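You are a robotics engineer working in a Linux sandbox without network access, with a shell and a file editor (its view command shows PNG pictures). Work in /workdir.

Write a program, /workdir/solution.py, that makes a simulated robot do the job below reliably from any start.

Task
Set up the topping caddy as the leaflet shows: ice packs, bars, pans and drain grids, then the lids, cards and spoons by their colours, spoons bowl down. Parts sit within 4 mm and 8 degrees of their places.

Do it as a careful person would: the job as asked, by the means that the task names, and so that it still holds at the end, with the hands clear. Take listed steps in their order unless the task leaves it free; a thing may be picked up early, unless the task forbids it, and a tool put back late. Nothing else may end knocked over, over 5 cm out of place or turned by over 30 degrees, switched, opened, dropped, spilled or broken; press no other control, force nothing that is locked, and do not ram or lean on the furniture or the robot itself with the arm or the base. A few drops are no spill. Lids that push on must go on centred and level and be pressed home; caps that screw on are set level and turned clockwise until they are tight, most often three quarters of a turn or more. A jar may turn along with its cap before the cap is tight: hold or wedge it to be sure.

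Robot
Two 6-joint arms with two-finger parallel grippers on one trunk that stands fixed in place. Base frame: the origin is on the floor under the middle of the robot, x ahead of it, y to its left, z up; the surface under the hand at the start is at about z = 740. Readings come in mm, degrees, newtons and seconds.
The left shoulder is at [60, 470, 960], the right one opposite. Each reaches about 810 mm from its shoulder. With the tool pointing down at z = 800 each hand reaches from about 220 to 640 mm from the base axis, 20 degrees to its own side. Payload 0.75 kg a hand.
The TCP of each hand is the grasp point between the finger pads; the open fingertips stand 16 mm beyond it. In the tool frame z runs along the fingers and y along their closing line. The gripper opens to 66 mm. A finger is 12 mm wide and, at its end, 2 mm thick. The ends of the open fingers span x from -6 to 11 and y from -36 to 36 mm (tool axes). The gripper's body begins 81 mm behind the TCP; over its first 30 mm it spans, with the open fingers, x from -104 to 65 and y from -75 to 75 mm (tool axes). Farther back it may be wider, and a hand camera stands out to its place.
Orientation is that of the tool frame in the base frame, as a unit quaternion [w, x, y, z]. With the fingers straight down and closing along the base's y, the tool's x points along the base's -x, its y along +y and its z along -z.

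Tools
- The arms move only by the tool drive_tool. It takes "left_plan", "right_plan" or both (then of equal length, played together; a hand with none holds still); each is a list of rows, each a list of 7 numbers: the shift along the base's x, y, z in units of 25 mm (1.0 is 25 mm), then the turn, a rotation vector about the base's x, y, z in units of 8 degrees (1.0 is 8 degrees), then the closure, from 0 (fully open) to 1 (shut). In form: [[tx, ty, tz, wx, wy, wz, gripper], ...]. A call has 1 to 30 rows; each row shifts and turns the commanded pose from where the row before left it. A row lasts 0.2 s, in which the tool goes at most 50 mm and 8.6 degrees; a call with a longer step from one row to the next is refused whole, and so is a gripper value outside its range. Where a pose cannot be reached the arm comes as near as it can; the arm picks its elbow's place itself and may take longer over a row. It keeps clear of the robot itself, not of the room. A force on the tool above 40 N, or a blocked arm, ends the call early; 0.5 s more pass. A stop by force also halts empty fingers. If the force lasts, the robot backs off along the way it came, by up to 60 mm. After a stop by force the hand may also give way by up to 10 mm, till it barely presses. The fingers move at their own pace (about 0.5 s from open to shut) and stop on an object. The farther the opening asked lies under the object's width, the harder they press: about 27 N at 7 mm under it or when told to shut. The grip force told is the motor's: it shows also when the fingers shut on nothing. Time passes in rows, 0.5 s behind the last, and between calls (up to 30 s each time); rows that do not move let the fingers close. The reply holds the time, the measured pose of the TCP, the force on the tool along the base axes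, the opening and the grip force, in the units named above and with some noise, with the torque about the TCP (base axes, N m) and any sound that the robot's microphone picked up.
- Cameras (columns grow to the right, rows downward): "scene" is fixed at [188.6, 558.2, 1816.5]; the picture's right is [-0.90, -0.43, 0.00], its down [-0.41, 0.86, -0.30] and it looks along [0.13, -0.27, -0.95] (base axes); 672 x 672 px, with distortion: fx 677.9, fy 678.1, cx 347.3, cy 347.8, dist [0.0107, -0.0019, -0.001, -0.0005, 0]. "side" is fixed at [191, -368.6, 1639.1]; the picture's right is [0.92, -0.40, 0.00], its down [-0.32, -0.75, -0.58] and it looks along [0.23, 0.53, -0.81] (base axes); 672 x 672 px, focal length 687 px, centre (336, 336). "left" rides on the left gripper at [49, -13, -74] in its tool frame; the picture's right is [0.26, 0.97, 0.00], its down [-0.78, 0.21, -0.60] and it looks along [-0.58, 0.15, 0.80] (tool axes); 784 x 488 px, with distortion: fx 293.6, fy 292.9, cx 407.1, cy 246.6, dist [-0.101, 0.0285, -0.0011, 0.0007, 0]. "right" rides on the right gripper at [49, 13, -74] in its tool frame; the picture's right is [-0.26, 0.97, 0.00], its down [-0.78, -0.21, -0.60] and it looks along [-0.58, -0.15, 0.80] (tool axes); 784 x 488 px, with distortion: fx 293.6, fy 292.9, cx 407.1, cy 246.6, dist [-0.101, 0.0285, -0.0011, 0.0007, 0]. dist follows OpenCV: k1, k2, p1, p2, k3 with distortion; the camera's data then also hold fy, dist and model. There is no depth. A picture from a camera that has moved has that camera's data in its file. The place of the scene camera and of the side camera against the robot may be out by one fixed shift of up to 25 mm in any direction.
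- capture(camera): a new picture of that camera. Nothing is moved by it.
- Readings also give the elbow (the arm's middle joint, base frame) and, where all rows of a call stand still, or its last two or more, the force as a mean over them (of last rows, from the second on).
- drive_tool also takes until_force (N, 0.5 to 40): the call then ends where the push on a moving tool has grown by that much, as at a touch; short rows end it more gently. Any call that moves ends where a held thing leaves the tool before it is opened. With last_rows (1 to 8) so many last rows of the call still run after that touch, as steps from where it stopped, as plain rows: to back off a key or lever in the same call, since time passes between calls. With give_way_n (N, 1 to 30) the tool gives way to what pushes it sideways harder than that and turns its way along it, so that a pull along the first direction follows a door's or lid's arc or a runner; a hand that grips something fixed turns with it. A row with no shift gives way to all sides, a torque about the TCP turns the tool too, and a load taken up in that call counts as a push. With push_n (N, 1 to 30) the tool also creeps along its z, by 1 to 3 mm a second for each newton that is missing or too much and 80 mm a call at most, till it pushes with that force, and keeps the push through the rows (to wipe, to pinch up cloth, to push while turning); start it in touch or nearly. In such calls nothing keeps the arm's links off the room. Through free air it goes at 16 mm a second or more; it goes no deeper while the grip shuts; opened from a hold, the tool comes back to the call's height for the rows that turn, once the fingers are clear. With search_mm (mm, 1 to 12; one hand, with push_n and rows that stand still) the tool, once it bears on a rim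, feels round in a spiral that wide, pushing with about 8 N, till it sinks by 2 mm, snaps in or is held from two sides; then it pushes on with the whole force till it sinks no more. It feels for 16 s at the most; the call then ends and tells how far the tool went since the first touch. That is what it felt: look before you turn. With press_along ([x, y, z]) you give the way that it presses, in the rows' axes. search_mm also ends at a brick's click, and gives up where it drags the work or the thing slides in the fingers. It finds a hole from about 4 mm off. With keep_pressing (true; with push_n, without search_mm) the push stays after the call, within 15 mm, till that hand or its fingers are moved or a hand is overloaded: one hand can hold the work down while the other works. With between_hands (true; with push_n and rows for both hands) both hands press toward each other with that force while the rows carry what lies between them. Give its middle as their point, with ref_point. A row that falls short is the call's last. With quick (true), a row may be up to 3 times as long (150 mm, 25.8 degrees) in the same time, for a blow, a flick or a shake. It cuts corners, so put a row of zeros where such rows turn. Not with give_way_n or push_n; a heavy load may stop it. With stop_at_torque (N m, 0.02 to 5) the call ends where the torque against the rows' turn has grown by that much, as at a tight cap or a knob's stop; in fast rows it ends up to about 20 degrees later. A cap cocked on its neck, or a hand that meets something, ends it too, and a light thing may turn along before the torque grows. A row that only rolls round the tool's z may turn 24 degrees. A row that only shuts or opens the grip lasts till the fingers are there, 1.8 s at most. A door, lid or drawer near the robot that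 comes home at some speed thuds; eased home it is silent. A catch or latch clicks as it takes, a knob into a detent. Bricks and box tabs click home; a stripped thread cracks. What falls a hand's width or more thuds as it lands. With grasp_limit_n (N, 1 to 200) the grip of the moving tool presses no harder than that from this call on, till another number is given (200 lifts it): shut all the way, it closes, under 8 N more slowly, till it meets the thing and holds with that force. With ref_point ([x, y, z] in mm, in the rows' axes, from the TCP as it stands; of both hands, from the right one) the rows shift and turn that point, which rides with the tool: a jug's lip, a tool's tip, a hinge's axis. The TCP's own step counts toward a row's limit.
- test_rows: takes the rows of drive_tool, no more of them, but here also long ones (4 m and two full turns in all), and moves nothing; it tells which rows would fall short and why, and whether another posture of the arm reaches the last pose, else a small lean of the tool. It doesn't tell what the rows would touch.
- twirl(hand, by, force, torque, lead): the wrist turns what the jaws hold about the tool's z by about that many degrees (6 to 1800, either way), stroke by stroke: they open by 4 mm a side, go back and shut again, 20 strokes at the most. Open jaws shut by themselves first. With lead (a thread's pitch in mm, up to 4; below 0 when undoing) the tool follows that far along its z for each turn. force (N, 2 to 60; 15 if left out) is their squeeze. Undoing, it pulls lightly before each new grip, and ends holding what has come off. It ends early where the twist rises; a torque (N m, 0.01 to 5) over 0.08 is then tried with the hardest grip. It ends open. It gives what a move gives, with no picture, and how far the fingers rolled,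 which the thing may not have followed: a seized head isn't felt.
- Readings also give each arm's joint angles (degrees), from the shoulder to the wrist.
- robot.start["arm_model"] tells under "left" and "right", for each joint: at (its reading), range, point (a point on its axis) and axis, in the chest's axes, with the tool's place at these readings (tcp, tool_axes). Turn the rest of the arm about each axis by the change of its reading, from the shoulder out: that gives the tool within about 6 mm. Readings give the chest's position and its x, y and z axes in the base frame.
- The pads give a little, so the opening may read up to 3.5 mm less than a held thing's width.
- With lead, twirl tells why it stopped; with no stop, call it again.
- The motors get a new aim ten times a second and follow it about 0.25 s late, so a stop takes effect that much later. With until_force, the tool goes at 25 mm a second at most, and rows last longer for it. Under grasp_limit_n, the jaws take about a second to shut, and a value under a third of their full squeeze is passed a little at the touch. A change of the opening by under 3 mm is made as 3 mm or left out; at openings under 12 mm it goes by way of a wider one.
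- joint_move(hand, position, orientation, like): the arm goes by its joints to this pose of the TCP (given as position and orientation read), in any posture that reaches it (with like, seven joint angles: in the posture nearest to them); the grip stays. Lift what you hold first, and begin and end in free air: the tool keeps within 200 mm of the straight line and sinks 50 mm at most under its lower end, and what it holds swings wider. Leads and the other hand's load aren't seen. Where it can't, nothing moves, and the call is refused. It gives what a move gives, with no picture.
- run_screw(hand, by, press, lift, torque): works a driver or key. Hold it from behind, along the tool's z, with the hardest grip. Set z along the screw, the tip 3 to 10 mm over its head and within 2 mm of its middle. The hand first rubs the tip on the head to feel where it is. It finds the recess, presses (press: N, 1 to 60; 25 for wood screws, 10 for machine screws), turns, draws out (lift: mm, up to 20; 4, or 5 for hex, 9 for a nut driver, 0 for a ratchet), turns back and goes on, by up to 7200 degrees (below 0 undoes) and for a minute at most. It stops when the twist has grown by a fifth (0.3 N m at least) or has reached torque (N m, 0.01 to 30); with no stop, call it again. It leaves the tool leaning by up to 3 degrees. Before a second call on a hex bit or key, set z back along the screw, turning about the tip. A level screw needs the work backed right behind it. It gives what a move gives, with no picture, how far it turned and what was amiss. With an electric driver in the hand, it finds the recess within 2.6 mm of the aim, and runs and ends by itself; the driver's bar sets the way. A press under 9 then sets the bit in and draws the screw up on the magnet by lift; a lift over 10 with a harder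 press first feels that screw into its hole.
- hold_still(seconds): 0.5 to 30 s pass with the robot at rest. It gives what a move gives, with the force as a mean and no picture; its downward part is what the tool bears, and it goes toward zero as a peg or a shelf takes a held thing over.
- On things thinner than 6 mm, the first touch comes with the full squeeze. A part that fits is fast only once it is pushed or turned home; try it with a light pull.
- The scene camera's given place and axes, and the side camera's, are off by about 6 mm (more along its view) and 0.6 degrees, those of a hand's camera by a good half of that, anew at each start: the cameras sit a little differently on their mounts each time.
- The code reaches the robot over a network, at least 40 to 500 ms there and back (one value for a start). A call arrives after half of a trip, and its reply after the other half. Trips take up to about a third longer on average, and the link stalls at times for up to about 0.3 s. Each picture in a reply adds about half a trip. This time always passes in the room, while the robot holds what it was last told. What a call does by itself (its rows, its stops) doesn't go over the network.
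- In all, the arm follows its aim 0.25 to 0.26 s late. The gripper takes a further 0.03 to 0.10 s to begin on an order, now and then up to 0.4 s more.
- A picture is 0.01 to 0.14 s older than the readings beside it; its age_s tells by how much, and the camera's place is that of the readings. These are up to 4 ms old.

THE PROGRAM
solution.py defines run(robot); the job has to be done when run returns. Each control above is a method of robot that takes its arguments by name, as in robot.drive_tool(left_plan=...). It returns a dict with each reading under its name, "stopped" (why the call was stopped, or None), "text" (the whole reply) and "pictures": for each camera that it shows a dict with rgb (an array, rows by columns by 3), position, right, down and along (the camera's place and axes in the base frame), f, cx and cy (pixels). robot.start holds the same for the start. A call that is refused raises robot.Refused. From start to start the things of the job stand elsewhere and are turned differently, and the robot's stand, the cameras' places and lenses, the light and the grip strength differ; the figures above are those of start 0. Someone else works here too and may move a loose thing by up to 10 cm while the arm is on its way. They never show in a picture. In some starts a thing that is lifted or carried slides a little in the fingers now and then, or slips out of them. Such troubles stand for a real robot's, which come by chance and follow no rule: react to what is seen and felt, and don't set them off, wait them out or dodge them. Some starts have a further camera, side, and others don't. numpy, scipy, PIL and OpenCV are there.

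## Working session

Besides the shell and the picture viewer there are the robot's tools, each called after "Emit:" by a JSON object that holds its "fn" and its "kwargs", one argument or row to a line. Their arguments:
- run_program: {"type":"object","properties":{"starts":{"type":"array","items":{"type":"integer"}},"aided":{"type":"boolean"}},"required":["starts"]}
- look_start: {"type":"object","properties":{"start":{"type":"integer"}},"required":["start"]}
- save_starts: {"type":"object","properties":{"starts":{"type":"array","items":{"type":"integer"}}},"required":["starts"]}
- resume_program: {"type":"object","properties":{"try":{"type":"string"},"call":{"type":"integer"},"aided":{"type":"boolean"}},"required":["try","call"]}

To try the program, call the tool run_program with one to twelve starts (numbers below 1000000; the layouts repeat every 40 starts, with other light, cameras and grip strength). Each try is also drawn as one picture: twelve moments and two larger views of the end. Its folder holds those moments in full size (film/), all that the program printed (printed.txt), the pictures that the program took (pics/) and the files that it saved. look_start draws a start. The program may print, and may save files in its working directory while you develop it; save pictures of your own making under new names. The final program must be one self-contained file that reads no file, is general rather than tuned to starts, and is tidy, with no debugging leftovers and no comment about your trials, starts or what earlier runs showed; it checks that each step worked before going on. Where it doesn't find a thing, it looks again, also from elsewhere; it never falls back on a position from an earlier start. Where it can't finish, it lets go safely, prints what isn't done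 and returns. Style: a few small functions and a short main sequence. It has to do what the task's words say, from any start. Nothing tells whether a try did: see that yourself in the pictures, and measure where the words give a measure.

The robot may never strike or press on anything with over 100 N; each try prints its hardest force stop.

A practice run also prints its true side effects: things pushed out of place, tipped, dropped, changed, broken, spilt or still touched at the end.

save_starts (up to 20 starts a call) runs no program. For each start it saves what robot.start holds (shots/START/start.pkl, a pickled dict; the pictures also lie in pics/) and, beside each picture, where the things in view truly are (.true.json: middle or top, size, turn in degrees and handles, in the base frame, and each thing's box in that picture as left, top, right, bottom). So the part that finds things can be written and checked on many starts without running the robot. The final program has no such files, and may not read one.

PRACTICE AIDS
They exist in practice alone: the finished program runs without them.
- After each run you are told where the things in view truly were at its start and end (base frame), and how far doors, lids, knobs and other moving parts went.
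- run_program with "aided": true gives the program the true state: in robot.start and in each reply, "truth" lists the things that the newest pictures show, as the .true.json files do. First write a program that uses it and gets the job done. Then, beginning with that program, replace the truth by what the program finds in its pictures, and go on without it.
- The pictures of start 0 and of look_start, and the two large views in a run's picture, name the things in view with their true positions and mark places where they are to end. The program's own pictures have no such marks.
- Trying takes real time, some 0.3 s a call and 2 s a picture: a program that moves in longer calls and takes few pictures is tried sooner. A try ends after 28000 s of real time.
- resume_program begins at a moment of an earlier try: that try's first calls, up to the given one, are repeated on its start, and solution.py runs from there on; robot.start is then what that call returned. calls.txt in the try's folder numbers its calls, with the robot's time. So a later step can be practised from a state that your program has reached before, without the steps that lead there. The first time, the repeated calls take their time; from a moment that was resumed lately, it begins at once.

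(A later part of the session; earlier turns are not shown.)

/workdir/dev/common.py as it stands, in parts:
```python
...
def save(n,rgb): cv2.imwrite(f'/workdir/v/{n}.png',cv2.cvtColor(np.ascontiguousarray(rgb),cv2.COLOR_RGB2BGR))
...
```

```bash
cd /workdir; grep -n "fingers pic" runs/038_start2075/log.txt | cut -c1-200; grep -h "fingers pic" runs/038_*/log.txt | cut -c1-120; grep -n "find_mount" -B8 -A12 src/g_find.py src/i_job.py | head -120
```

```text
2:   2    3 c2  fit#0 fingers pic [2] sup 0.86 n 304 [-2.2 -2.7  6.3 -0.1 -0.2  0.2]
4:   5    9 c4  fit#1 fingers pic [4] sup 0.54 n 304 [-3.5 -2.   3.1  0.2 -0.5  0. ]
   2    4 c2  fit#0 fingers pic [2] sup 0.90 n 304 [-0.1 -1.6  1.6 -0.1  0.2  0.2]
   5    9 c4  fit#1 fingers pic [4] sup 0.77 n 304 [-4.   0.8  1.9  0.  -0.2  0.2]
   2    4 c2  fit#0 fingers pic [2] sup 0.84 n 303 [ 2.   0.5 -3.6  0.2  0.1  0. ]
   5    9 c4  fit#1 fingers pic [4] sup 0.84 n 304 [ 0.2 -1.8  7.8 -0.  -0.2 -0. ]
   2    3 c2  fit#0 fingers pic [2] sup 0.84 n 304 [-1.  -5.3  2.   0.  -0.2 -0.4]
   5    8 c4  fit#1 fingers pic [4] sup 0.85 n 304 [-2.  -0.5  2.4  0.  -0.4 -0. ]
   2    4 c2  fit#0 fingers pic [2] sup 0.93 n 303 [-0.6 -1.3 -3.6  0.3  0.  -0.3]
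   6   10 c4  fit#1 fingers pic [4] sup 0.92 n 302 [-0.2 -4.4 -3.2 -0.2 -0.2 -0. ]
   3    4 c2  fit#0 fingers pic [2] sup 0.92 n 301 [-2.9 -1.6 -6.1  0.1  0.1 -0.5]
   6    9 c4  fit#1 fingers pic [4] sup 0.85 n 302 [-3.2 -2.6 -4.  -0.  -0.1 -0. ]
   2    3 c2  fit#0 fingers pic [2] sup 0.89 n 304 [-0.5 -1.6 -1.3  0.  -0.1  0.1]
   5    8 c4  fit#1 fingers pic [4] sup 0.84 n 304 [ 0.6 -0.7  3.9  0.1 -0.2  0.2]
   3    3 c2  fit#0 fingers pic [2] sup 0.88 n 304 [ 3.1 -2.4  2.7  0.3  0.1  0.1]
   6    9 c4  fit#1 fingers pic [4] sup 0.89 n 304 [ 2.5  1.   5.   0.3 -0.2 -0.1]
   2    4 c2  fit#0 fingers pic [2] sup 0.90 n 302 [-0.6 -0.6 -4.3  0.1  0.1 -0.1]
   5    9 c4  fit#1 fingers pic [4] sup 0.91 n 301 [ 0.6 -2.3 -3.6  0.1 -0.1 -0.1]
   2    4 c2  fit#0 fingers pic [2] sup 0.91 n 304 [-0.2 -0.9 -1.8 -0.   0.1  0.1]
   5    9 c4  fit#1 fingers pic [4] sup 0.92 n 300 [ 1.2  0.7 -4.1  0.3 -0.1 -0.1]
   2    3 c2  fit#0 fingers pic [2] sup 0.86 n 304 [-2.2 -2.7  6.3 -0.1 -0.2  0.2]
   5    9 c4  fit#1 fingers pic [4] sup 0.54 n 304 [-3.5 -2.   3.1  0.2 -0.5  0. ]
src/i_job.py-113-    def distance(slot):
src/i_job.py-114-        return min(np.linalg.norm(slot.place(table)[:3, 3] - arm.shoulder) for arm in arms)
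src/i_job.py-115-    return sorted(slots, key=lambda slot: (slot.shape is SPOON) / distance(slot))
src/i_job.py-116-
src/i_job.py-117-
src/i_job.py-118-def set_up(table, arms, slots):
src/i_job.py-119-    for arm in arms:
src/i_job.py-120-        park(table, arm)
src/i_job.py:121:        find_mount(arm)
src/i_job.py-122-    survey(table, arms)
src/i_job.py-123-    for shape, step in itertools.groupby(in_order(table, arms, slots), lambda slot: slot.shape):
src/i_job.py-124-        if shape is CARD:
src/i_job.py-125-            bring_cards_near(table, arms)
src/i_job.py-126-        for slot in step:
src/i_job.py-127-            if shape is SPOON:
src/i_job.py-128-                push_caddy_back(table, arms)
src/i_job.py-129-            slot.thing = choose_thing(table, slot, slots)
src/i_job.py-130-            fill(table, arms, slot)
src/i_job.py-131-    for _ in range(3):
src/i_job.py-132-        push_caddy_back(table, arms)
src/i_job.py-133-        if review(table, arms, slots):
```

```bash
cd /workdir; cat src/i_job.py; ls runs/038_start2075/pics | head; grep -n "def fingers_shape" -B12 -A22 src/b_shapes.py
```

```text
# ---------------------------------------------------------------- the job

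def off_sheath_middle(error):
    """How far a spoon's middle is from that of its sheath: the mean of what its place and its lean tell."""
    by_place, by_lean = np.array([error[0], 1.7 - error[2]]), (0, 1.8) - 0.8 * error[[5, 3]]
    return np.linalg.norm(by_place + by_lean) / 2


def is_filled(table, slot):
    """Whether a slot's thing sits in it, with a margin that shrinks after setbacks.

    A pan must sit truer, as its lid will follow it.
    """
    if slot.thing is None or slot.thing.place is None:
        return False
    error, points, slack = slot.error(table), corners(slot.shape.bounds), min(0.3 * slot.thing.setbacks, 2)
    aside = np.linalg.norm((middle_of(slot.thing)[:3, 3] - carry(slot.place(table), points.mean(0)))[:2])
    high = carry(slot.thing.place, points)[:, 2].max() - carry(slot.place(table), points)[:, 2].max()
    if slot.shape is SPOON:
        return off_sheath_middle(error) < 2.9 + slack / 2 and high < 5 and (abs(error[3:]) < (6, 45, 5)).all()
    return aside < min((1.9 if slot.shape is PAN else 3.1) + slack, 3.9) and abs(high) < 4 and np.linalg.norm(error[3:]) < 7.5


def choose_thing(table, slot, slots):
    """The like part, not yet used, that lies nearest to the caddy."""
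    used = [other.thing for other in slots]
    spare = [thing for thing in table.of_kind(slot.shape, slot.colour) if thing not in used]
    return min(spare, key=lambda thing: np.inf if thing.place is None else
               np.linalg.norm(thing.place[:3, 3] - table.caddy.place[:3, 3]))


def is_too_far(table, arms, slot):
    """Whether the caddy had better be drawn nearer for a slot."""
    reach = cheapest(ways_to_seat(table, slot, grips(arms, slot.shape))).cost
    is_drawn = len(table.draws) > 1 or np.any(table.draws)
    return len(table.draws) < MOST_DRAWS and reach >= (np.inf if slot.shape not in (CARD, SPOON) else 8 if is_drawn else 2.5)


def is_sheathed(table, slot):
    return slot.shape is SPOON and abs(slot.error(table)).max() < 25


def advance(table, arms, slot):
    """Takes the next step toward filling a slot."""
    thing, holder = slot.thing, next((arm for arm in arms if arm.load), None)
    if holder:
        offer = plan(table, arms, slot, [Offer(0, holder, Grasp(invert(holder.load.place), holder.load.width))])
    elif thing.place is not None:
        offer = plan(table, arms, slot, ways_to_take(table, arms, thing))
    else:
        return seek(table, arms, thing)
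    if holder and (np.isinf(offer.cost) or holder.load.catches == len(ASIDE)):
        return set_down(table, holder)
    if not holder and offer.cost > 6 and is_too_far(table, arms, slot):
        return draw_caddy_near(table, arms, slot)
    if np.isinf(offer.cost):
        return draw_caddy_near(table, arms, slot) if is_sheathed(table, slot) else nudge(table, arms, thing)
    clear_way(table, arms, offer.arm)
    if not holder:
        stays_in = offer.step == "seat" and is_sheathed(table, slot)
        take(table, thing, offer)
        if offer.arm.load:
            straighten(table, slot, offer) if stays_in else lift(table, offer.arm)
    elif offer.step == "seat":
        seat(table, slot, offer)
    elif offer.step == "hand over":
        hand_over(table, offer)
    else:
        put_down(table, offer)


def check(table, arms, slot):
    """Measures how a slot's thing sits, with the hand that is nearest to it."""
    arm = min(arms, key=lambda arm: np.linalg.norm((arm.tool() - slot.place(table))[:3, 3]))
    clear_way(table, arms, arm)
    views, slot.checked = inspect(table, arm, slot.thing), True
    if slot.shape is GRID:    # it may have shifted its pan
        found = refit(table, slot.pan.thing, views)
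        slot.pan.thing.place = found.place if found.support > SEEN else slot.pan.thing.place
    if not is_filled(table, slot):
        raise Trouble(f"the {slot.thing} does not sit right")


def fill(table, arms, slot):
    """Works at a slot until its thing has been seen to sit in it."""
    for _ in range(60):
        is_in = is_filled(table, slot)
        slot.done = is_in and slot.checked
        if slot.done:
            return
        try:
            (check if is_in else advance)(table, arms, slot)
        except Trouble as trouble:
            print(trouble)
            slot.thing.setbacks += 1
    raise DeadEnd(f"the {slot.thing} does not get into its place")


def review(table, arms, slots):
    """Looks once more at what is in the open and may have been knocked; tells whether all was well."""
    in_open = [slot for slot in slots if slot.shape in (LID, CARD, SPOON)]
    setbacks = [slot.thing.setbacks for slot in in_open]
    for slot in in_open:
        slot.checked = False
        fill(table, arms, slot)
    return setbacks == [slot.thing.setbacks for slot in in_open]


def in_order(table, arms, slots):
    """The slots step by step. Of the spoons the farthest comes first, so that no hand reaches over one."""
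    def distance(slot):
        return min(np.linalg.norm(slot.place(table)[:3, 3] - arm.shoulder) for arm in arms)
    return sorted(slots, key=lambda slot: (slot.shape is SPOON) / distance(slot))


def set_up(table, arms, slots):
    for arm in arms:
        park(table, arm)
        find_mount(arm)
    survey(table, arms)
    for shape, step in itertools.groupby(in_order(table, arms, slots), lambda slot: slot.shape):
        if shape is CARD:
            bring_cards_near(table, arms)
        for slot in step:
            if shape is SPOON:
                push_caddy_back(table, arms)
            slot.thing = choose_thing(table, slot, slots)
            fill(table, arms, slot)
    for _ in range(3):
        push_caddy_back(table, arms)
        if review(table, arms, slots):
            break


def finish(table, arms, slots):
    """Leaves the hands empty and clear, and says what is not done."""
    for arm, step in itertools.product(arms, (set_down, park)):
        try:
            if arm.load or step is park:
                step(table, arm)
        except Trouble as trouble:
            print(trouble)
    undone = [Thing(slot.shape, slot.colour) for slot in slots if not slot.done]
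    print("not in place: " + ", ".join(map(str, undone)) if undone else "the caddy is set up")


def run(robot):
    table, arms, slots = Table(), [Arm(robot, "left"), Arm(robot, "right")], all_slots()
    try:
        set_up(table, arms, slots)
    except (Trouble, DeadEnd) as trouble:
        print(trouble)
    finish(table, arms, slots)
000_left.json
000_left.png
000_right.json
000_right.png
000_scene.json
000_scene.png
000_side.json
000_side.png
002_left.json
002_left.png
201-FINGER_PIECES = [
202-    np.array([(7.5, 0, 16), (-2.3, 0, 16), (7.3, 2.2, 16), (-2.3, 2.2, 16), (18.7, 6.2, -42),
203-              (19.2, 26.6, -42), (-25.8, 6.4, -52), (-25.8, 30, -52)]),
204-    np.array([(14 + 13.2 * np.cos(a), y, 13.2 * np.sin(a) - 53)
205-              for a in np.radians(np.arange(0, 360, 30)) for y in (7, 29)]),
206-    np.array([(x, y, z) for x, z in ((-28, -52), (18, -52), (22, -81), (-28, -81)) for y in (6.5, 30)])]
207-
208-
209-def both_fingers(points, gap):
210-    return [(np.asarray(points) + (0, gap / 2, 0)) * (1, side, 1) for side in (-1, 1)]
211-
212-
213:def fingers_shape(gap):
214-    edges = [line(*ends, 2) for edge in FINGER_EDGES for ends in both_fingers(edge, gap)]
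215-    return Shape("fingers", [box(1, 1, (-100, -99))], np.vstack(edges))
```

View /workdir/runs/038_start2075/pics/004_right.png

```text
The path /workdir/runs/038_start2075/pics/004_right.png does not exist. Please provide a valid path.
```

```bash
cd /workdir; grep -H "fingers pic" runs/0*/log.txt 2>/dev/null | awk '{for(i=1;i<=NF;i++) if($i=="sup") print $(i+1), $1}' | sort -n | head -20; grep -h "fingers pic" runs/0*/log.txt | wc -l; cat src/c_vision.py | sed -n 1,260p
```

```text
0.24 runs/028_start140/log.txt:
0.39 runs/034_start1112/log.txt:
0.54 runs/038_start2075/log.txt:
0.57 runs/026_start59/log.txt:
0.62 runs/022_start6/log.txt:
0.62 runs/023_start6/log.txt:
0.64 runs/014_start6/log.txt:
0.64 runs/021_start6/log.txt:
0.66 runs/025_start6/log.txt:
0.70 runs/030_start221/log.txt:
0.73 runs/026_start60/log.txt:
0.75 runs/033_start1057/log.txt:
0.76 runs/029_start191/log.txt:
0.77 runs/038_start2043/log.txt:
0.78 runs/024_start9/log.txt:
0.78 runs/025_start7/log.txt:
0.80 runs/022_start11/log.txt:
0.81 runs/010_start23/log.txt:
0.81 runs/021_start11/log.txt:
0.81 runs/027_start115/log.txt:
252


# ---------------------------------------------------------------- pictures

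CHANNELS = {"red": [0], "green": [1], "blue": [2], "yellow": [0, 1]}
RANDOM = np.random.default_rng(0)
BLOOM = 0.3    # by how many mm a thing may look larger or smaller than it is


def camera_pose(data):
    return pose(data["position"], squared_up([data["right"], data["down"], data["along"]]))


def tint(rgb, colour):
    """How strongly each pixel has a colour, whatever its brightness."""
    high = rgb[..., CHANNELS[colour]].min(-1)
    low = np.delete(rgb, CHANNELS[colour], -1).max(-1)
    if colour == "red":    # a dull yellow is not a red
        low = low + np.maximum(rgb[..., 1] - rgb[..., 2], 0) / 2
    return (high - low) / (high + low + 20) - (0.1 if colour == "yellow" else 0)


def slopes(image):
    return [cv2.Sobel(image, -1, *order, scale=1 / 8) for order in ((1, 0), (0, 1))]


def edge_tensor(rgb):
    """Products xx, xy and yy of the brightness slopes, relative to the local brightness."""
    light = cv2.GaussianBlur(rgb, (0, 0), 4) + 30
    x, y = (slope / light for slope in slopes(cv2.GaussianBlur(rgb, (0, 0), 0.8)))
    return np.dstack([(x * x).mean(2), (x * y).mean(2), (y * y).mean(2)])


def sample(image, pixels, how=cv2.INTER_LINEAR):
    return cv2.remap(image, pixels.astype(np.float32), None, how, borderMode=cv2.BORDER_REPLICATE)


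def look_up(image, pixels):
    spot = np.clip(np.rint(pixels), 0, np.array(image.shape[::-1]) - 1).astype(int)
    return image[spot[..., 1], spot[..., 0]]


class View:
    """A picture, the pose of its camera and the pixels that the fingers leave clear."""

    def __init__(self, data, place, fingers=(), joints=None):
        self.data, self.place, self.joints = data, place, joints
        self.rgb = np.ascontiguousarray(data["rgb"][..., :3])
        self.clear = np.zeros(self.rgb.shape[:2], np.uint8)
        self.clear[3:-3, 3:-3] = 1
        self.known = np.zeros_like(self.clear)    # edges to be passed over: a bit for each of eight directions
        self.layers = {}
        if len(fingers):
            self.clear &= ~self.covered(fingers)

    def seen_from(self, place):
        """The same picture, with its camera's pose given in another frame."""
        view = object.__new__(View)
        view.__dict__.update(self.__dict__, place=place)
        return view

    def covered(self, pieces):
        """The pixels behind convex pieces that are given in the camera's axes."""
        mask = np.zeros_like(self.clear)
        for piece in pieces:
            pairs = np.array(list(itertools.combinations(piece, 2)))
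            share = np.linspace(0, 1, 12)[:, None, None]
            points = (pairs[:, 0] * share + pairs[:, 1] * (1 - share)).reshape(-1, 3)
            points = points[points[:, 2] > 3]
            hull = cv2.convexHull((points[:, :2] / points[:, 2:]).astype(np.float32))[:, 0]
            rim = np.vstack([np.linspace(a, b, 20) for a, b in zip(hull, np.roll(hull, -1, 0))])
            cv2.fillPoly(mask, [self.project(np.c_[rim, np.ones(len(rim))]).astype(np.int32)], 1)
        return cv2.dilate(mask, np.ones((9, 9), np.uint8))

    def project(self, points):
        """Pixels of points that are given in the camera's axes."""
        depth = np.maximum(points[..., 2], 1e-3)
        x, y = points[..., 0] / depth, points[..., 1] / depth
        k1, k2, p1, p2, k3 = self.data.get("dist", np.zeros(5))
        r = np.minimum(x * x + y * y, 3.5)
        scale = 1 + r * (k1 + r * (k2 + r * k3))
        u = x * scale + 2 * p1 * x * y + p2 * (r + 2 * x * x)
        v = y * scale + 2 * p2 * x * y + p1 * (r + 2 * y * y)
        u, v = self.data["f"] * u, self.data.get("fy", self.data["f"]) * v
        return np.clip(np.stack([u + self.data["cx"], v + self.data["cy"]], -1), -9000, 9000)

    def pixels(self, points):
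        return self.project(carry(invert(self.place), points))

    def shows(self, pixels):
        return look_up(self.clear, pixels) > 0

    def is_new(self, pixels, normals):
        sectors = np.floor(np.arctan2(normals[..., 1], normals[..., 0]) * 8 / np.pi).astype(int) % 8
        return self.shows(pixels) & (look_up(self.known, pixels) >> sectors & 1 == 0)

    def without(self, pixels, normals):
        """The same picture, less some edges."""
        rest, along = self.seen_from(self.place), normals[:, ::-1] * (6, -6)
        strokes = np.int32(np.stack([pixels - along, pixels + along], 1).round())
        for sector, angle in enumerate(np.arange(0.5, 8) * np.pi / 8):
            runs_so = abs(normals @ (np.cos(angle), np.sin(angle))) > 0.9
            rest.known = rest.known | cv2.polylines(np.zeros_like(self.clear), strokes[runs_so], False, 1 << sector, 4)
        return rest

    def layer(self, colour):
        """The slopes of a colour, or without one the edge tensor, and their noise level."""
        if colour not in self.layers:
            self.layers.clear()
            if colour:
                layer = np.dstack(slopes(cv2.GaussianBlur(tint(np.float32(self.rgb), colour), (0, 0), 0.9)))
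                self.layers[colour] = layer, 0.015
            else:
                layer = edge_tensor(np.float32(self.rgb))
                noise = np.sqrt(np.median((layer[..., 0] + layer[..., 2])[self.clear > 0]))
                self.layers[colour] = layer, 1.6 * noise + 0.002
        return self.layers[colour]

    def edges_near(self, pixels, normals, reach, colour):
        """Where edges cross the normals through some pixels: their distances and weights."""
        layer, noise = self.layer(colour)
        steps = np.arange(-reach - 1, reach + 1.1, 1.0 if reach > 8 else 0.5)
        x, y = normals[:, :1], normals[:, 1:]
        track = pixels[:, None] + steps[:, None] * normals[:, None]
        aside = 1.5 * np.hstack([-y, x])[:, None]
        values = sum(sample(layer, track + k * aside, cv2.INTER_CUBIC) for k in (-1, 0, 1)) / 3
        if colour:
            across = -(values[..., 0] * x + values[..., 1] * y)
            whole = np.hypot(values[..., 0], values[..., 1])
        else:
            across = values[..., 0] * x * x + 2 * values[..., 1] * x * y + values[..., 2] * y * y
            across, whole = np.sqrt(abs(across)), np.sqrt(abs(values[..., 0] + values[..., 2]))
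        before, here, after = across[:, :-2], across[:, 1:-1], across[:, 2:]
        peak = (here > before) & (here >= after) & (here > noise) & (here > 0.9 * whole[:, 1:-1])
        weight = peak * self.is_new(track[:, 1:-1], normals[:, None]) * here / (abs(here) + 2 * noise)
        nudge = 0.5 * (before - after) / np.minimum(before - 2 * here + after, -1e-9)
        where = steps[1:-1] + np.clip(nudge, -0.5, 0.5) * (steps[1] - steps[0])
        best = np.argsort(-weight, 1)[:, :2 + int(reach // 5)]
        return np.take_along_axis(where, best, 1), np.take_along_axis(weight, best, 1)


# ---------------------------------------------------------------- fitting a shape to pictures

def hidden(points, eye, blocks, margin):
    """Whether boxes, grown by a margin, stand between points and the eye."""
    rays = (eye - points)[:, None] + 1e-9
    a = (blocks[:, 0] - margin - points[:, None]) / rays
    b = (blocks[:, 1] + margin - points[:, None]) / rays
    enter, leave = np.minimum(a, b).max(2), np.maximum(a, b).min(2)
    return ((enter < leave) & (leave > 1e-3) & (enter < 1)).any(1)


def outline(hulls, in_camera):
    """Samples of the outline of convex pieces, running clockwise in the picture."""
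    def flat(points):
        points = carry(in_camera, points)
        return points[:, :2] / np.maximum(points[:, 2:], 1)

    rims = [hull[cv2.convexHull(flat(hull).astype(np.float32), returnPoints=False)[:, 0]]
            for hull in hulls]
    samples = []
    for rim in rims:
        ends = np.roll(rim, -1, 0)
        run = np.r_[0, np.cumsum(np.linalg.norm(flat(ends) - flat(rim), axis=1))]
        spots = np.linspace(0, run[-1], int(np.clip(run[-1] * 80, 40, 160)), endpoint=False)
        side = np.searchsorted(run, spots, "right") - 1
        share = (spots - run[side]) / (run[side + 1] - run[side])
        edge = np.hstack([rim[side] + share[:, None] * (ends - rim)[side], unit(ends - rim)[side]])
        for other in (flat(other) for other in rims if other is not rim):
            along, to = np.roll(other, -1, 0) - other, flat(edge[:, :3])[:, None] - other
            edge = edge[(along[:, 0] * to[..., 1] < along[:, 1] * to[..., 0]).any(1)]
        samples.append(edge)
    return np.vstack(samples)


def facing_edges(shape, in_camera):
    """The samples of a shape's edges that a camera sees."""
    if shape.hulls:
        return outline(shape.hulls, in_camera)
    return shape.edges[~hidden(shape.edges[:, :3], invert(in_camera)[:3, 3], shape.blocks, -0.4)]


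def visible_edges(shape, place, view, others):
    """The points of a shape's edges that a view should show, with their pixels and normals."""
    eye, edges = view.place[:3, 3], facing_edges(shape, invert(view.place) @ place)
    points = carry(place, edges[:, :3])
    pixels = view.pixels(points)
    along = view.pixels(carry(place, edges[:, :3] + 0.1 * edges[:, 3:])) - pixels
    keep = view.shows(pixels) & (carry(invert(view.place), points)[:, 2] > 20)
    keep &= np.linalg.norm(along, axis=1) > (0 if shape.hulls else 0.03)
    for other in others:
        back = invert(other.place)
        local, local_eye = carry(back, points), carry(back, eye)
        near = np.flatnonzero(keep & hidden(local, local_eye, other.shape.bounds[None], 1))
        keep[near] = ~hidden(local[near], local_eye, other.shape.blocks, 0.5)
    along = unit(along[keep])
    return points[keep], pixels[keep], np.c_[along[:, 1], -along[:, 0]]


def edge_gains(view, points, pixels, normals, frame, body):
    """How far edge points move along their normals as a body shifts, turns in a frame, or swells."""
    pull = np.stack([((view.pixels(points + 0.05 * axis) - pixels) * normals).sum(1) / 0.05 for axis in np.eye(3)], 1)
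    bounds, local = body.shape.bounds, carry(invert(body.place), points)
    swell = (pull @ body.place[:3, :3]) * (2 * local - bounds.sum(0)) / (bounds[1] - bounds[0])
    pull = pull @ frame[:3, :3]
    return np.c_[pull, np.radians(np.cross(carry(invert(frame), points), pull)), swell.sum(1)]


@dataclass
class Fit:
    place: np.ndarray
    support: float = 0.0            # the share of the expected edges that the pictures show
    count: int = 0                  # how many edge points were expected
    certainty: np.ndarray = None    # the pose's information matrix, from the pictures alone

    @property
    def evidence(self):
        return self.count * (self.support - 0.45)


def snap(twists, gains, where, weight, spread, blurs):
    """Draws each of many pose guesses onto the edges near it; gives the best and its certainty."""
    pairs = (gains[:, :, None] * gains[:, None]).reshape(len(gains), -1)
    for blur in blurs:
        miss = where - (twists @ gains.T)[..., None]
        near = weight / (1 + (miss / blur) ** 2) ** 2
        total = near.sum(2) + 1e-9
        trust = total / (total + 0.3) / (2 * max(blur, 1) ** 2)
        goal = (near * where).sum(2) / total
        certainty = (trust @ pairs).reshape(-1, len(spread), len(spread))
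        twists = np.linalg.solve(certainty + np.diag(spread ** -2), ((trust * goal) @ gains)[..., None])[..., 0]
    best = np.argmax(near.max(2).sum(1) - 0.01 * len(gains) * ((twists / spread) ** 2).sum(1))
    return twists[best], certainty[best]


def fit(thing, views, guess, spread, others=(), frame=None):
    """Fits a thing to views. Its guessed pose may be off by spread, along and about a frame."""
    frame = guess if frame is None else frame
    spread, twist = np.r_[spread, BLOOM], np.zeros(7)
    result, tolerance = Fit(guess), 2 if thing.colour and len(views) > 1 else 1.3
    for share, tries in ((1.0, 120), (0.35, 40), (0.05, 1), (0.0, 1)):
        seen = [(view, *visible_edges(thing.shape, result.place, view, others)) for view in views]
        seen = [entry for entry in seen if len(entry[1])]
        if sum(len(entry[1]) for entry in seen) < 12:
            return Fit(guess)
        gains = np.vstack([edge_gains(*entry, frame, Thing(thing.shape, place=result.place)) for entry in seen])
        blur = share * np.percentile(np.linalg.norm(gains * spread, axis=1), 80)
        reach = np.clip(np.ceil(2.5 * blur), 4, 45)
        where, weight = map(np.vstack, zip(*(view.edges_near(pixels, normals, reach, thing.colour)
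                                             for view, _, pixels, normals in seen)))
        where += (gains[:, :6] @ twist[:6])[:, None]
        some = slice(None, None, 1 + len(gains) // 300 if tries > 1 else 1)
        twists = twist + share * spread * RANDOM.normal(size=(tries, 7)) * (np.arange(tries) > 0)[:, None]
        blurs = np.geomspace(np.clip(blur / 2, 1.2, 6), 1, 7)
        twist, certainty = snap(twists, gains[some], where[some], weight[some], spread, blurs)
        found = ((abs(where - (gains @ twist)[:, None]) < tolerance) & (weight > 0)).any(1)
        place = from_twist(to_twist(frame @ from_twist(twist[:6]) @ invert(frame) @ guess))
        result = Fit(place, found.mean(), len(found), certainty[:6, :6])
    return result
```

```bash
cd /workdir; ls runs/038_start2075/pics | head -20; ls runs/038_start2075/pics | wc -l; for r in 028_start140 034_start1112 026_start59; do grep "fingers pic" runs/$r/log.txt; ls runs/$r/pics 2>/dev/null| head -14 | tr '\n' ' '; echo; done; grep -n "def park" -A14 src/*.py; grep -n "def look_from" -A10 src/*.py;  grep -n "def travel" -A14 src/*.py; grep -n "def survey" -B2 -A45 src/g_find.py
```

```text
000_left.json
000_left.png
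000_right.json
000_right.png
000_scene.json
000_scene.png
000_side.json
000_side.png
002_left.json
002_left.png
005_right.json
005_right.png
008_left.json
008_left.png
011_left.json
011_left.png
014_left.json
014_left.png
018_left.json
018_left.png
678
   3    5 c2  fit#0 fingers pic [2] sup 0.87 n 303 [ 2.1 -2.1 -4.2  0.3  0.2  0.2]
   5   10 c4  fit#1 fingers pic [4] sup 0.24 n 303 [ 1.3  0.6  0.8 -0.1  0.   0. ]
000_left.json 000_left.png 000_right.json 000_right.png 000_scene.json 000_scene.png 000_side.json 000_side.png 002_left.json 002_left.png 005_right.json 005_right.png 008_left.json 008_left.png 
   2    3 c2  fit#0 fingers pic [2] sup 0.87 n 304 [-2.1 -2.3  2.1 -0.  -0.2 -0.3]
   5    8 c4  fit#1 fingers pic [4] sup 0.39 n 302 [-0.3  0.   2.1 -0.   0.4  0.1]
000_left.json 000_left.png 000_right.json 000_right.png 000_scene.json 000_scene.png 000_side.json 000_side.png 002_left.json 002_left.png 005_right.json 005_right.png 007_left.json 007_left.png 
   2    4 c2  fit#0 fingers pic [2] sup 0.88 n 303 [-2.2  1.6 -0.1  0.2 -0.1 -0.1]
   4    9 c4  fit#1 fingers pic [4] sup 0.57 n 304 [-1.4 -3.1 -1.1  0.2 -0.2  0.4]
000_left.json 000_left.png 000_right.json 000_right.png 000_scene.json 000_scene.png 000_side.json 000_side.png 002_left.json 002_left.png 005_right.json 005_right.png 007_left.json 007_left.png 
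src/e_table.py:125:def park(table, arm):
src/e_table.py-126-    goal = arm.joints_for(arm.over(np.sign(arm.shoulder[1]) * 10, 280, 240))
src/e_table.py-127-    if abs(goal - arm.joints).max() > 8:
src/e_table.py-128-        travel(table, arm, goal)
src/e_table.py-129-
src/e_table.py-130-
src/e_table.py-131-ATTITUDES = np.array([turned(roll, -lean) @ turned(z=spin) @ DOWN for lean in range(-30, 61, 10)
src/e_table.py-132-                      for roll in range(-45, 46, 15) for spin in range(-180, 180, 20)])
src/e_table.py-133-
src/e_table.py-134-
src/e_table.py-135-def viewpoints(table, arm, target, distance, like):
src/e_table.py-136-    """Postures that look at a point, each from another side, and their costs.
src/e_table.py-137-
src/e_table.py-138-    The cheapest come first: those at about a distance, with the tool turned like a given pose.
src/e_table.py-139-    """
src/e_table.py:157:def look_from(table, arm, joints):
src/e_table.py-158-    travel(table, arm, joints, first=None if arm.load else FULL_GAP)
src/e_table.py-159-    return arm.look()
src/e_table.py-160-
src/e_table.py-161-
src/e_table.py-162-def look_toward(table, arm, target, distance, lean, roll, spin):
src/e_table.py-163-    """Takes a picture of a point, with the tool turned about as asked."""
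src/e_table.py-164-    like = turned(z=arm.bearing(target)) @ turned(roll, -lean) @ turned(z=spin) @ DOWN
src/e_table.py-165-    return look_from(table, arm, viewpoints(table, arm, target, distance, like)[0][0])
src/e_table.py:121:def travel(table, arm, goal, **options):
src/e_table.py-122-    arm.follow(route(table, arm, goal), **options)
src/e_table.py-123-
src/e_table.py-124-
src/e_table.py-125-def park(table, arm):
src/e_table.py-126-    goal = arm.joints_for(arm.over(np.sign(arm.shoulder[1]) * 10, 280, 240))
src/e_table.py-127-    if abs(goal - arm.joints).max() > 8:
src/e_table.py-128-        travel(table, arm, goal)
src/e_table.py-129-
src/e_table.py-130-
src/e_table.py-131-ATTITUDES = np.array([turned(roll, -lean) @ turned(z=spin) @ DOWN for lean in range(-30, 61, 10)
src/e_table.py-132-                      for roll in range(-45, 46, 15) for spin in range(-180, 180, 20)])
src/e_table.py-133-
src/e_table.py-134-
src/e_table.py-135-def viewpoints(table, arm, target, distance, like):
178-
179-
180:def survey(table, arms):
181-    """Finds the caddy, the trays and all the parts."""
182-    sightings = calibrate(table, arms)
183-    for arm in arms:
184-        take_stock(table, arms, arm, sightings)
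185-    add_fittings(table)
186-
187-
188-# ---------------------------------------------------------------- looking closely
189-
190-def middle_of(thing):
191-    return thing.place @ pose(thing.shape.bounds.mean(0))
192-
193-
194-def give_up_place(thing):
195-    """Counts a thing as lost, so that it is sought anew."""
196-    thing.near, thing.lost_at, thing.place = middle_of(thing)[:3, 3], thing.place, None
197-
198-
199-def doubt(table, thing, views):
200-    """How unsure of a thing's pose some views would leave us."""
201-    gains = np.vstack([edge_gains(view, *visible_edges(thing.shape, thing.place, view, table.placed(thing)),
202-                                  middle_of(thing), thing) for view in views])
203-    variances = np.diag(np.linalg.inv(gains.T @ gains / 10 + np.diag([0.05] * 6 + [BLOOM ** -2])))
204-    return variances[:3].sum() + 0.3 * variances[3:6].sum()
205-
206-
207-def best_viewpoint(table, arm, thing, other_eyes):
208-    """The posture whose view of a thing adds most to the views from other camera poses."""
209-    blank, like = arm.view(arm.lens), other_eyes[-1] @ invert(arm.mount) if other_eyes else arm.tool()
210-
211-    def price(joints, cost):
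212-        views = [blank.seen_from(eye) for eye in (*other_eyes, arm.tool(joints) @ arm.mount)]
213-        repeats = sum(np.linalg.norm((eye - views[-1].place)[:3, 3]) < 40 for eye in other_eyes)
214-        return np.log(doubt(table, thing, views)) + 0.15 * cost + repeats
215-
216-    options = list(zip(*viewpoints(table, arm, middle_of(thing)[:3, 3], 170, like)))[:40]
217-    return min(options, key=lambda option: price(*option))[0]
218-
219-
220-def look_again(table, arm, thing, views):
221-    return look_from(table, arm, best_viewpoint(table, arm, thing, [view.place for view in views]))
222-
223-
224-def refit(table, thing, views):
225-    """Fits a thing about its place, and moves it by much only if the views clearly say so."""
```

```bash
cd /workdir; python -c "
from PIL import Image
ims=[Image.open(f'runs/{r}/pics/005_right.png').convert('RGB') for r in ('038_start2075','028_start140','034_start1112','026_start59')]
W=Image.new('RGB',(784*2,488*2))
for i,im in enumerate(ims): W.paste(im,(784*(i%2),488*(i//2)))
W.save('/tmp/m.png')"; sed -n 1,180p src/g_find.py
```

```text
# ---------------------------------------------------------------- finding things

BETWEEN_TRAYS = ((330, 680), (-100, 400))
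CADDY_VIEWS = {    # distance, lean, roll and spin
    "left": [(300, 15, 0, 0), (220, 0, 15, -60), (200, -10, -15, -130), (210, 30, -15, 60), (220, 30, 15, 130)],
    "right": [(330, 20, 0, 0), (300, 35, 15, 50), (300, 20, -15, -50), (300, 45, 0, -120)]}
TRAYS_FROM_CADDY = {"left": (0, 305, 0), "right": (0, -310, 0)}    # roughly
LANDMARKS = {"left": {LID: 3, PAN: 3}, "right": {ICE: 2, GRID: 3}}
SMALL_PARTS = {"left": {CARD: 3}, "right": {SPOON: 3, BAR: 2}}
SEEN, SURE = 0.57, 0.7    # shares of a thing's edges that the pictures show
GROUNDS = {BAR: (TRAY_FLOOR + 6, TABLE), SPOON: (TRAY_FLOOR + 4,)}


def around(point, reach):
    return np.array(point[:2])[:, None] + (-reach, reach)


def best_fit(fits):
    return max(fits, key=lambda found: found.support, default=Fit(None))


def carried(arm):
    return [Thing(arm.load.shape, place=arm.tool() @ arm.load.place)] if arm.load else []


def spot_caddy(table, arm, view, reach=70):
    """Finds the caddy in a view that may be some degrees off."""
    def hiding(place):
        inside = table.contents(caddy)
        return carried(arm) + [replace(thing, place=place @ invert(caddy.place) @ thing.place) for thing in inside]

    caddy = table.caddy
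    area = BETWEEN_TRAYS if caddy.place is None else around(caddy.place[:3, 3], reach)
    guesses = [guess @ turned(z=turn) for _, guess in search(caddy, [view], area, TABLE, 3) for turn in (0, 180)]
    return best_fit(fit(caddy, [view], guess, (6, 6, 12, 4, 4, 4), hiding(guess)) for guess in guesses)


def circle_caddy(table, arms, arm, sightings):
    """Adds an arm's sightings of the caddy in several postures; tells whether there are enough."""
    ways, count = CADDY_VIEWS[arm.side], 0
    for way in ways * 2:
        middle = np.mean(BETWEEN_TRAYS, 1) if table.caddy.place is None else table.caddy.place[:2, 3]
        view = look_toward(table, arm, np.r_[middle, TABLE + 35], *way)
        found = spot_caddy(table, arm, view)
        if found.support > 0.72:
            sightings.append(Sighting(arm, view, table.caddy, TABLE, found))
            table.caddy.place, count = found.place, count + 1
            solve_errors(arms, sightings)
        if count == len(ways):
            break
    park(table, arm)
    return count >= len(ways) - 1


def calibrate(table, arms):
    """Learns the caddy's place and the arms' joint errors; anew if the caddy is moved meanwhile."""
    for _ in range(3):
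        sightings, table.caddy.place = [], None
        for arm in arms:
            arm.error, arm.flange = np.zeros(6), pose()
        if all([circle_caddy(table, arms, arm, sightings) for arm in arms]) and solve_errors(arms, sightings):
            break
    if any(sum(sighting.arm is arm for sighting in sightings) < 2 for arm in arms):
        raise Trouble("the caddy is not to be found")
    return sightings


def best_views(views, thing, count=3):
    """The views that show the most of a thing, and from nearest by."""
    points = carry(thing.place, corners(thing.shape.bounds))

    def worth(view):
        return (view.shows(view.pixels(points)).mean() + 0.1) / np.linalg.norm(view.place[:3, 3] - points.mean(0))
    return sorted(views, key=worth)[-count:]


def is_rim(table, thing, place):
    """Whether what looks like a bar is the rim of a tray."""
    middles = [abs(carry(invert(tray.place) @ place, BAR.bounds.mean(0))) for tray in table.of_kind(TRAY)]
    return thing.shape is BAR and any(abs(max(x - 137.5, y - 162.5)) < 5.5 and z < 13 for x, y, z in middles)


def is_free(table, thing):
    """Whether no other part is known to be where a thing is thought to be."""
    def heights(thing):
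        return np.sort(carry(thing.place, corners(thing.shape.bounds))[:, 2])[[0, -1]]

    def shares_room(other):
        top = TABLE + 9 if other.shape is CADDY else heights(other)[1]
        return min(high, top) > max(low, heights(other)[0]) + 2 and overlap(thing, other) > 0.3

    low, high = heights(thing)
    others = [other for other in table.placed() if other.shape in (*GRASPS, CADDY)]
    return not any(map(shares_room, others)) and not is_rim(table, thing, thing.place)


def find(table, things, views, area):
    """Searches an area for like things, and places as many of them as it is sure of."""
    shape, colour, found = things[0].shape, things[0].colour, []
    spread = (3, 4, 6, 8, 4, 3) if shape is BAR else (3, 3, 3, 3, 3, 3)
    for ground in GROUNDS.get(shape, [TRAY_FLOOR]):
        guesses = [Thing(shape, colour, guess) for _, guess in search(things[0], views, area, ground, 30)]
        guesses = [thing for thing in guesses if is_free(table, thing)][:len(things) + (6 if shape is BAR else 3)]
        found += [fit(thing, best_views(views, thing), thing.place, spread, table.placed()) for thing in guesses]
    waiting = list(things)
    for result in sorted(found, key=lambda result: -result.evidence):
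        if waiting and result.support > 0.55 and is_free(table, Thing(shape, colour, result.place)):
            waiting.pop().place = result.place


def find_stock(table, stock, views, area):
    """Adds the parts of some kinds to the table, found or not."""
    added = []
    for shape, count in stock.items():
        colours = {ICE: ["blue"], LID: LANES, CARD: LANES, SPOON: LANES}.get(shape, [None])
        for colour in colours:
            things = [Thing(shape, colour, near=np.r_[area.mean(1), TRAY_FLOOR]) for _ in range(count // len(colours))]
            table.things += things
            find(table, things, views, area)
            added += things
    return [thing for thing in added if thing.place is not None]


def find_tray(table, views, area):
    tray = Thing(TRAY)
    for _, guess in search(tray, views, area, TABLE, 1):
        tray.place = levelled(fit(tray, views, guess, (3, 3, 1, 0.3, 0.3, 2), table.placed()).place, TABLE)
        table.things.append(tray)
    table.take_extent()


def add_fittings(table):
    """Adds the holders that the cards stand in and the rails that the spoons lie on."""
    trays = table.of_kind(TRAY)
    for thing in table.placed():
        if thing.shape is CARD:
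            table.things.append(Thing(HOLDER, place=levelled(thing.place, TRAY_FLOOR)))
    spoons = [thing.place[:3, 3] for thing in table.placed() if thing.shape is SPOON]
    if spoons and trays:
        places = [tray.place @ turned(z=turn) for tray in trays for turn in (0, 180)]
        place = min(places, key=lambda place: np.linalg.norm(carry(place, (75, 87, 0)) - np.median(spoons, 0)))
        table.things.append(Thing(RAILS, place=place))


def look_over(table, arm, middle, size=1.0):
    """Takes pictures of a part of the table, at most as large as a tray."""
    spots = ((-115, -1), (0, -1), (100, -1), (100, 1), (0, 1), (-115, 1))
    return [look_toward(table, arm, middle + size * np.array([x, 60 * side, 0]), 225, 5, -12 * side, (20 if x else -20) * side)
            for x, side in spots]


def look_over_tray(table, arm):
    """Takes pictures of an arm's tray, again if it is not where it was expected; gives them and its area."""
    middle = table.caddy.place[:3, 3] + TRAYS_FROM_CADDY[arm.side]
    views = look_over(table, arm, middle)
    for _, place in search(Thing(TRAY), views, around(middle, 150), TABLE, 1):
        if np.linalg.norm(place[:3, 3] - middle) > 65:
            views = look_over(table, arm, place[:3, 3])
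        middle = place[:3, 3]
    park(table, arm)
    return views, around(middle, 190)


def take_stock(table, arms, arm, sightings):
    """Finds an arm's tray and parts. The large parts also tell more about the joint errors."""
    views, area = look_over_tray(table, arm)
    for thing in find_stock(table, LANDMARKS[arm.side], views, area):
        for view in best_views(views, thing):
            found = fit(thing, [view], thing.place, (3, 3, 3, 1, 1, 1), table.placed(thing))
            if found.support > 0.65:
                sightings.append(Sighting(arm, view, thing, TRAY_FLOOR, found))
    solve_errors(arms, sightings)
    views = [view.seen_from(arm.tool(view.joints) @ arm.mount) for view in views]
    find_tray(table, views, around(area.mean(1), 40))
    find_stock(table, SMALL_PARTS[arm.side], views, area)


def survey(table, arms):
```

View /tmp/m.png

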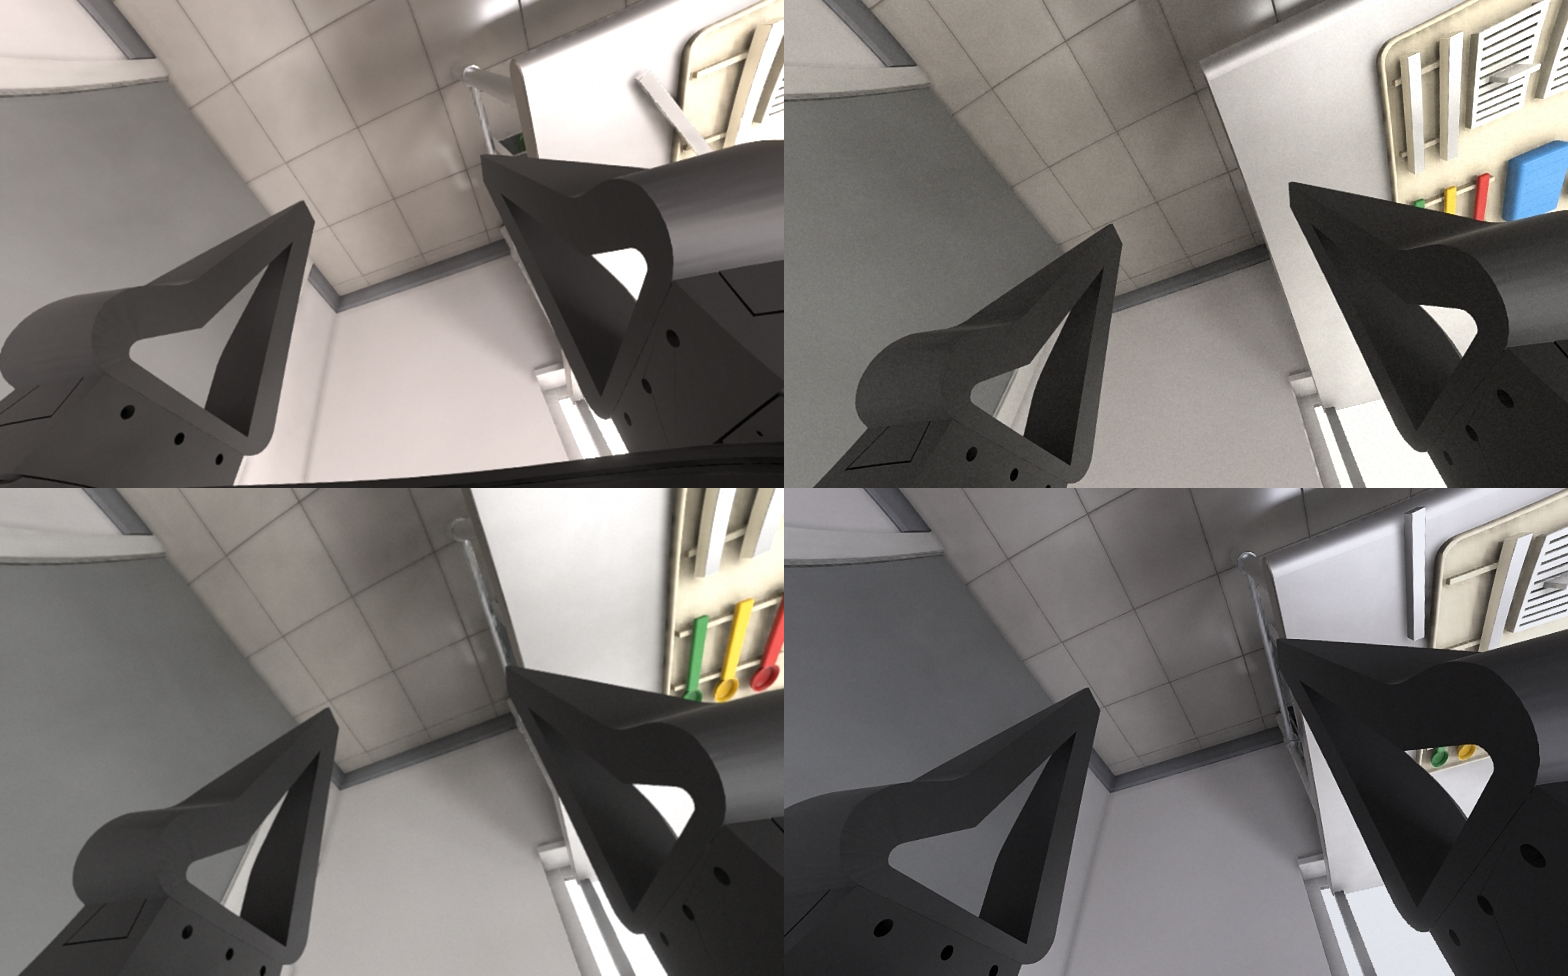

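```bash
cd /workdir; sed -n 1,40p dev/rp.py; cat runs/038_start2075/pics/005_right.json; echo; ls runs | wc -l; ls runs/*/pics/005_right.png | wc -l; ls shots | wc -l; grep -n "FINGER_EDGES =" -A8 src/b_shapes.py
```

```text
"""rp.py RUN_startS: replays the survey on the saved pictures"""
import sys,glob,json,pickle,os,numpy as np
from PIL import Image
d='/workdir/runs/'+sys.argv[1]; S=sys.argv[1].split('start')[1]
src=''.join(open(f).read() for f in sorted(glob.glob('/workdir/src/*.py')))
exec(src)
np.set_printoptions(suppress=True,linewidth=200,precision=1)
pics=[f for f in sorted(glob.glob(d+'/pics/*.png'),key=lambda f:int(os.path.basename(f).split('_')[0])) if not os.path.basename(f).startswith('000')]
def load(f):
    x=json.load(open(f[:-3]+'json')); x['rgb']=np.array(Image.open(f).convert('RGB')); return x
class R:
    start=pickle.load(open(f'/workdir/shots/{S}/start.pkl','rb')); Refused=KeyError
    def capture(s,camera):
        f=pics.pop(0); assert camera in f,(f,camera); return {'pictures':{camera:load(f)}}
def drive(s,aims,openings): s.aim=aims[len(openings)-1]; s.gap=s.opening=openings[-1]
def play(s,rows,first=None,then=None): s.joints=np.array(rows[-1]); s.aim=s.command(s.joints); s.gap=s.opening=then or first or s.opening
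Arm.drive=drive; Arm.play=play
robot=R(); table,arms,slots=Table(),[Arm(robot,'left'),Arm(robot,'right')],all_slots()
_fit=fit; BARS=[]
def fit(thing,views,guess,spread,others=(),frame=None):
    r=_fit(thing,views,guess,spread,others,frame)
    if thing.shape is BAR: print('  bar fit',carry(r.place,BAR.bounds.mean(0)).round(),to_twist(r.place)[3:].round(),'sup %.2f n %d ev %.0f'%(r.support,r.count,r.evidence))
    return r
for arm in arms: park(table,arm); find_mount(arm)
survey(table,arms)
for t in table.things: print(t,None if t.place is None else (middle_of(t)[:3,3].round(),to_twist(t.place)[3:].round()))
print('next',pics[:2])
slot=[s for s in slots if s.shape is BAR][0]
for t in table.of_kind(BAR):
    slot.thing=t; w=ways_to_take(table,arms,t); o=plan(table,arms,slot,w)
    print('bar',t.place[:3,3].round(),np.linalg.norm(t.place[:3,3]-table.caddy.place[:3,3]).round(),len(w),round(o.cost,1),o.step,'nudge',round(min(w[0] for w in ways_to_nudge(table,arms,t)),1),flush=True)
{"position": [288.5, -495.9, 1051.3], "right": [0.4182, 0.9083, -0.0049], "down": [0.7315, -0.3336, 0.5946], "along": [0.5385, -0.2523, -0.804], "f": 293.6, "cx": 407.1, "cy": 246.6, "fy": 292.9, "dist": [-0.101, 0.0285, -0.0011, 0.0007, 0], "model": "radial", "age_s": 0.036}
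188
166
41
198:FINGER_EDGES = [((7.5, 0, 16), (-2.3, 0, 16)), ((-2.3, 0, 16), (-25.8, 6.4, -52)),
199-                ((7.25, 2.2, 16), (19.2, 26.6, -42)), ((7.5, 0, 16), (18.7, 6.2, -42)),
200-                ((1.85, 1.6, -4), (-18.2, 7.2, -56)), ((1.85, 1.6, -4), (9.8, 6.25, -45))]
201-FINGER_PIECES = [
202-    np.array([(7.5, 0, 16), (-2.3, 0, 16), (7.3, 2.2, 16), (-2.3, 2.2, 16), (18.7, 6.2, -42),
203-              (19.2, 26.6, -42), (-25.8, 6.4, -52), (-25.8, 30, -52)]),
204-    np.array([(14 + 13.2 * np.cos(a), y, 13.2 * np.sin(a) - 53)
205-              for a in np.radians(np.arange(0, 360, 30)) for y in (7, 29)]),
206-    np.array([(x, y, z) for x, z in ((-28, -52), (18, -52), (22, -81), (-28, -81)) for y in (6.5, 30)])]
```

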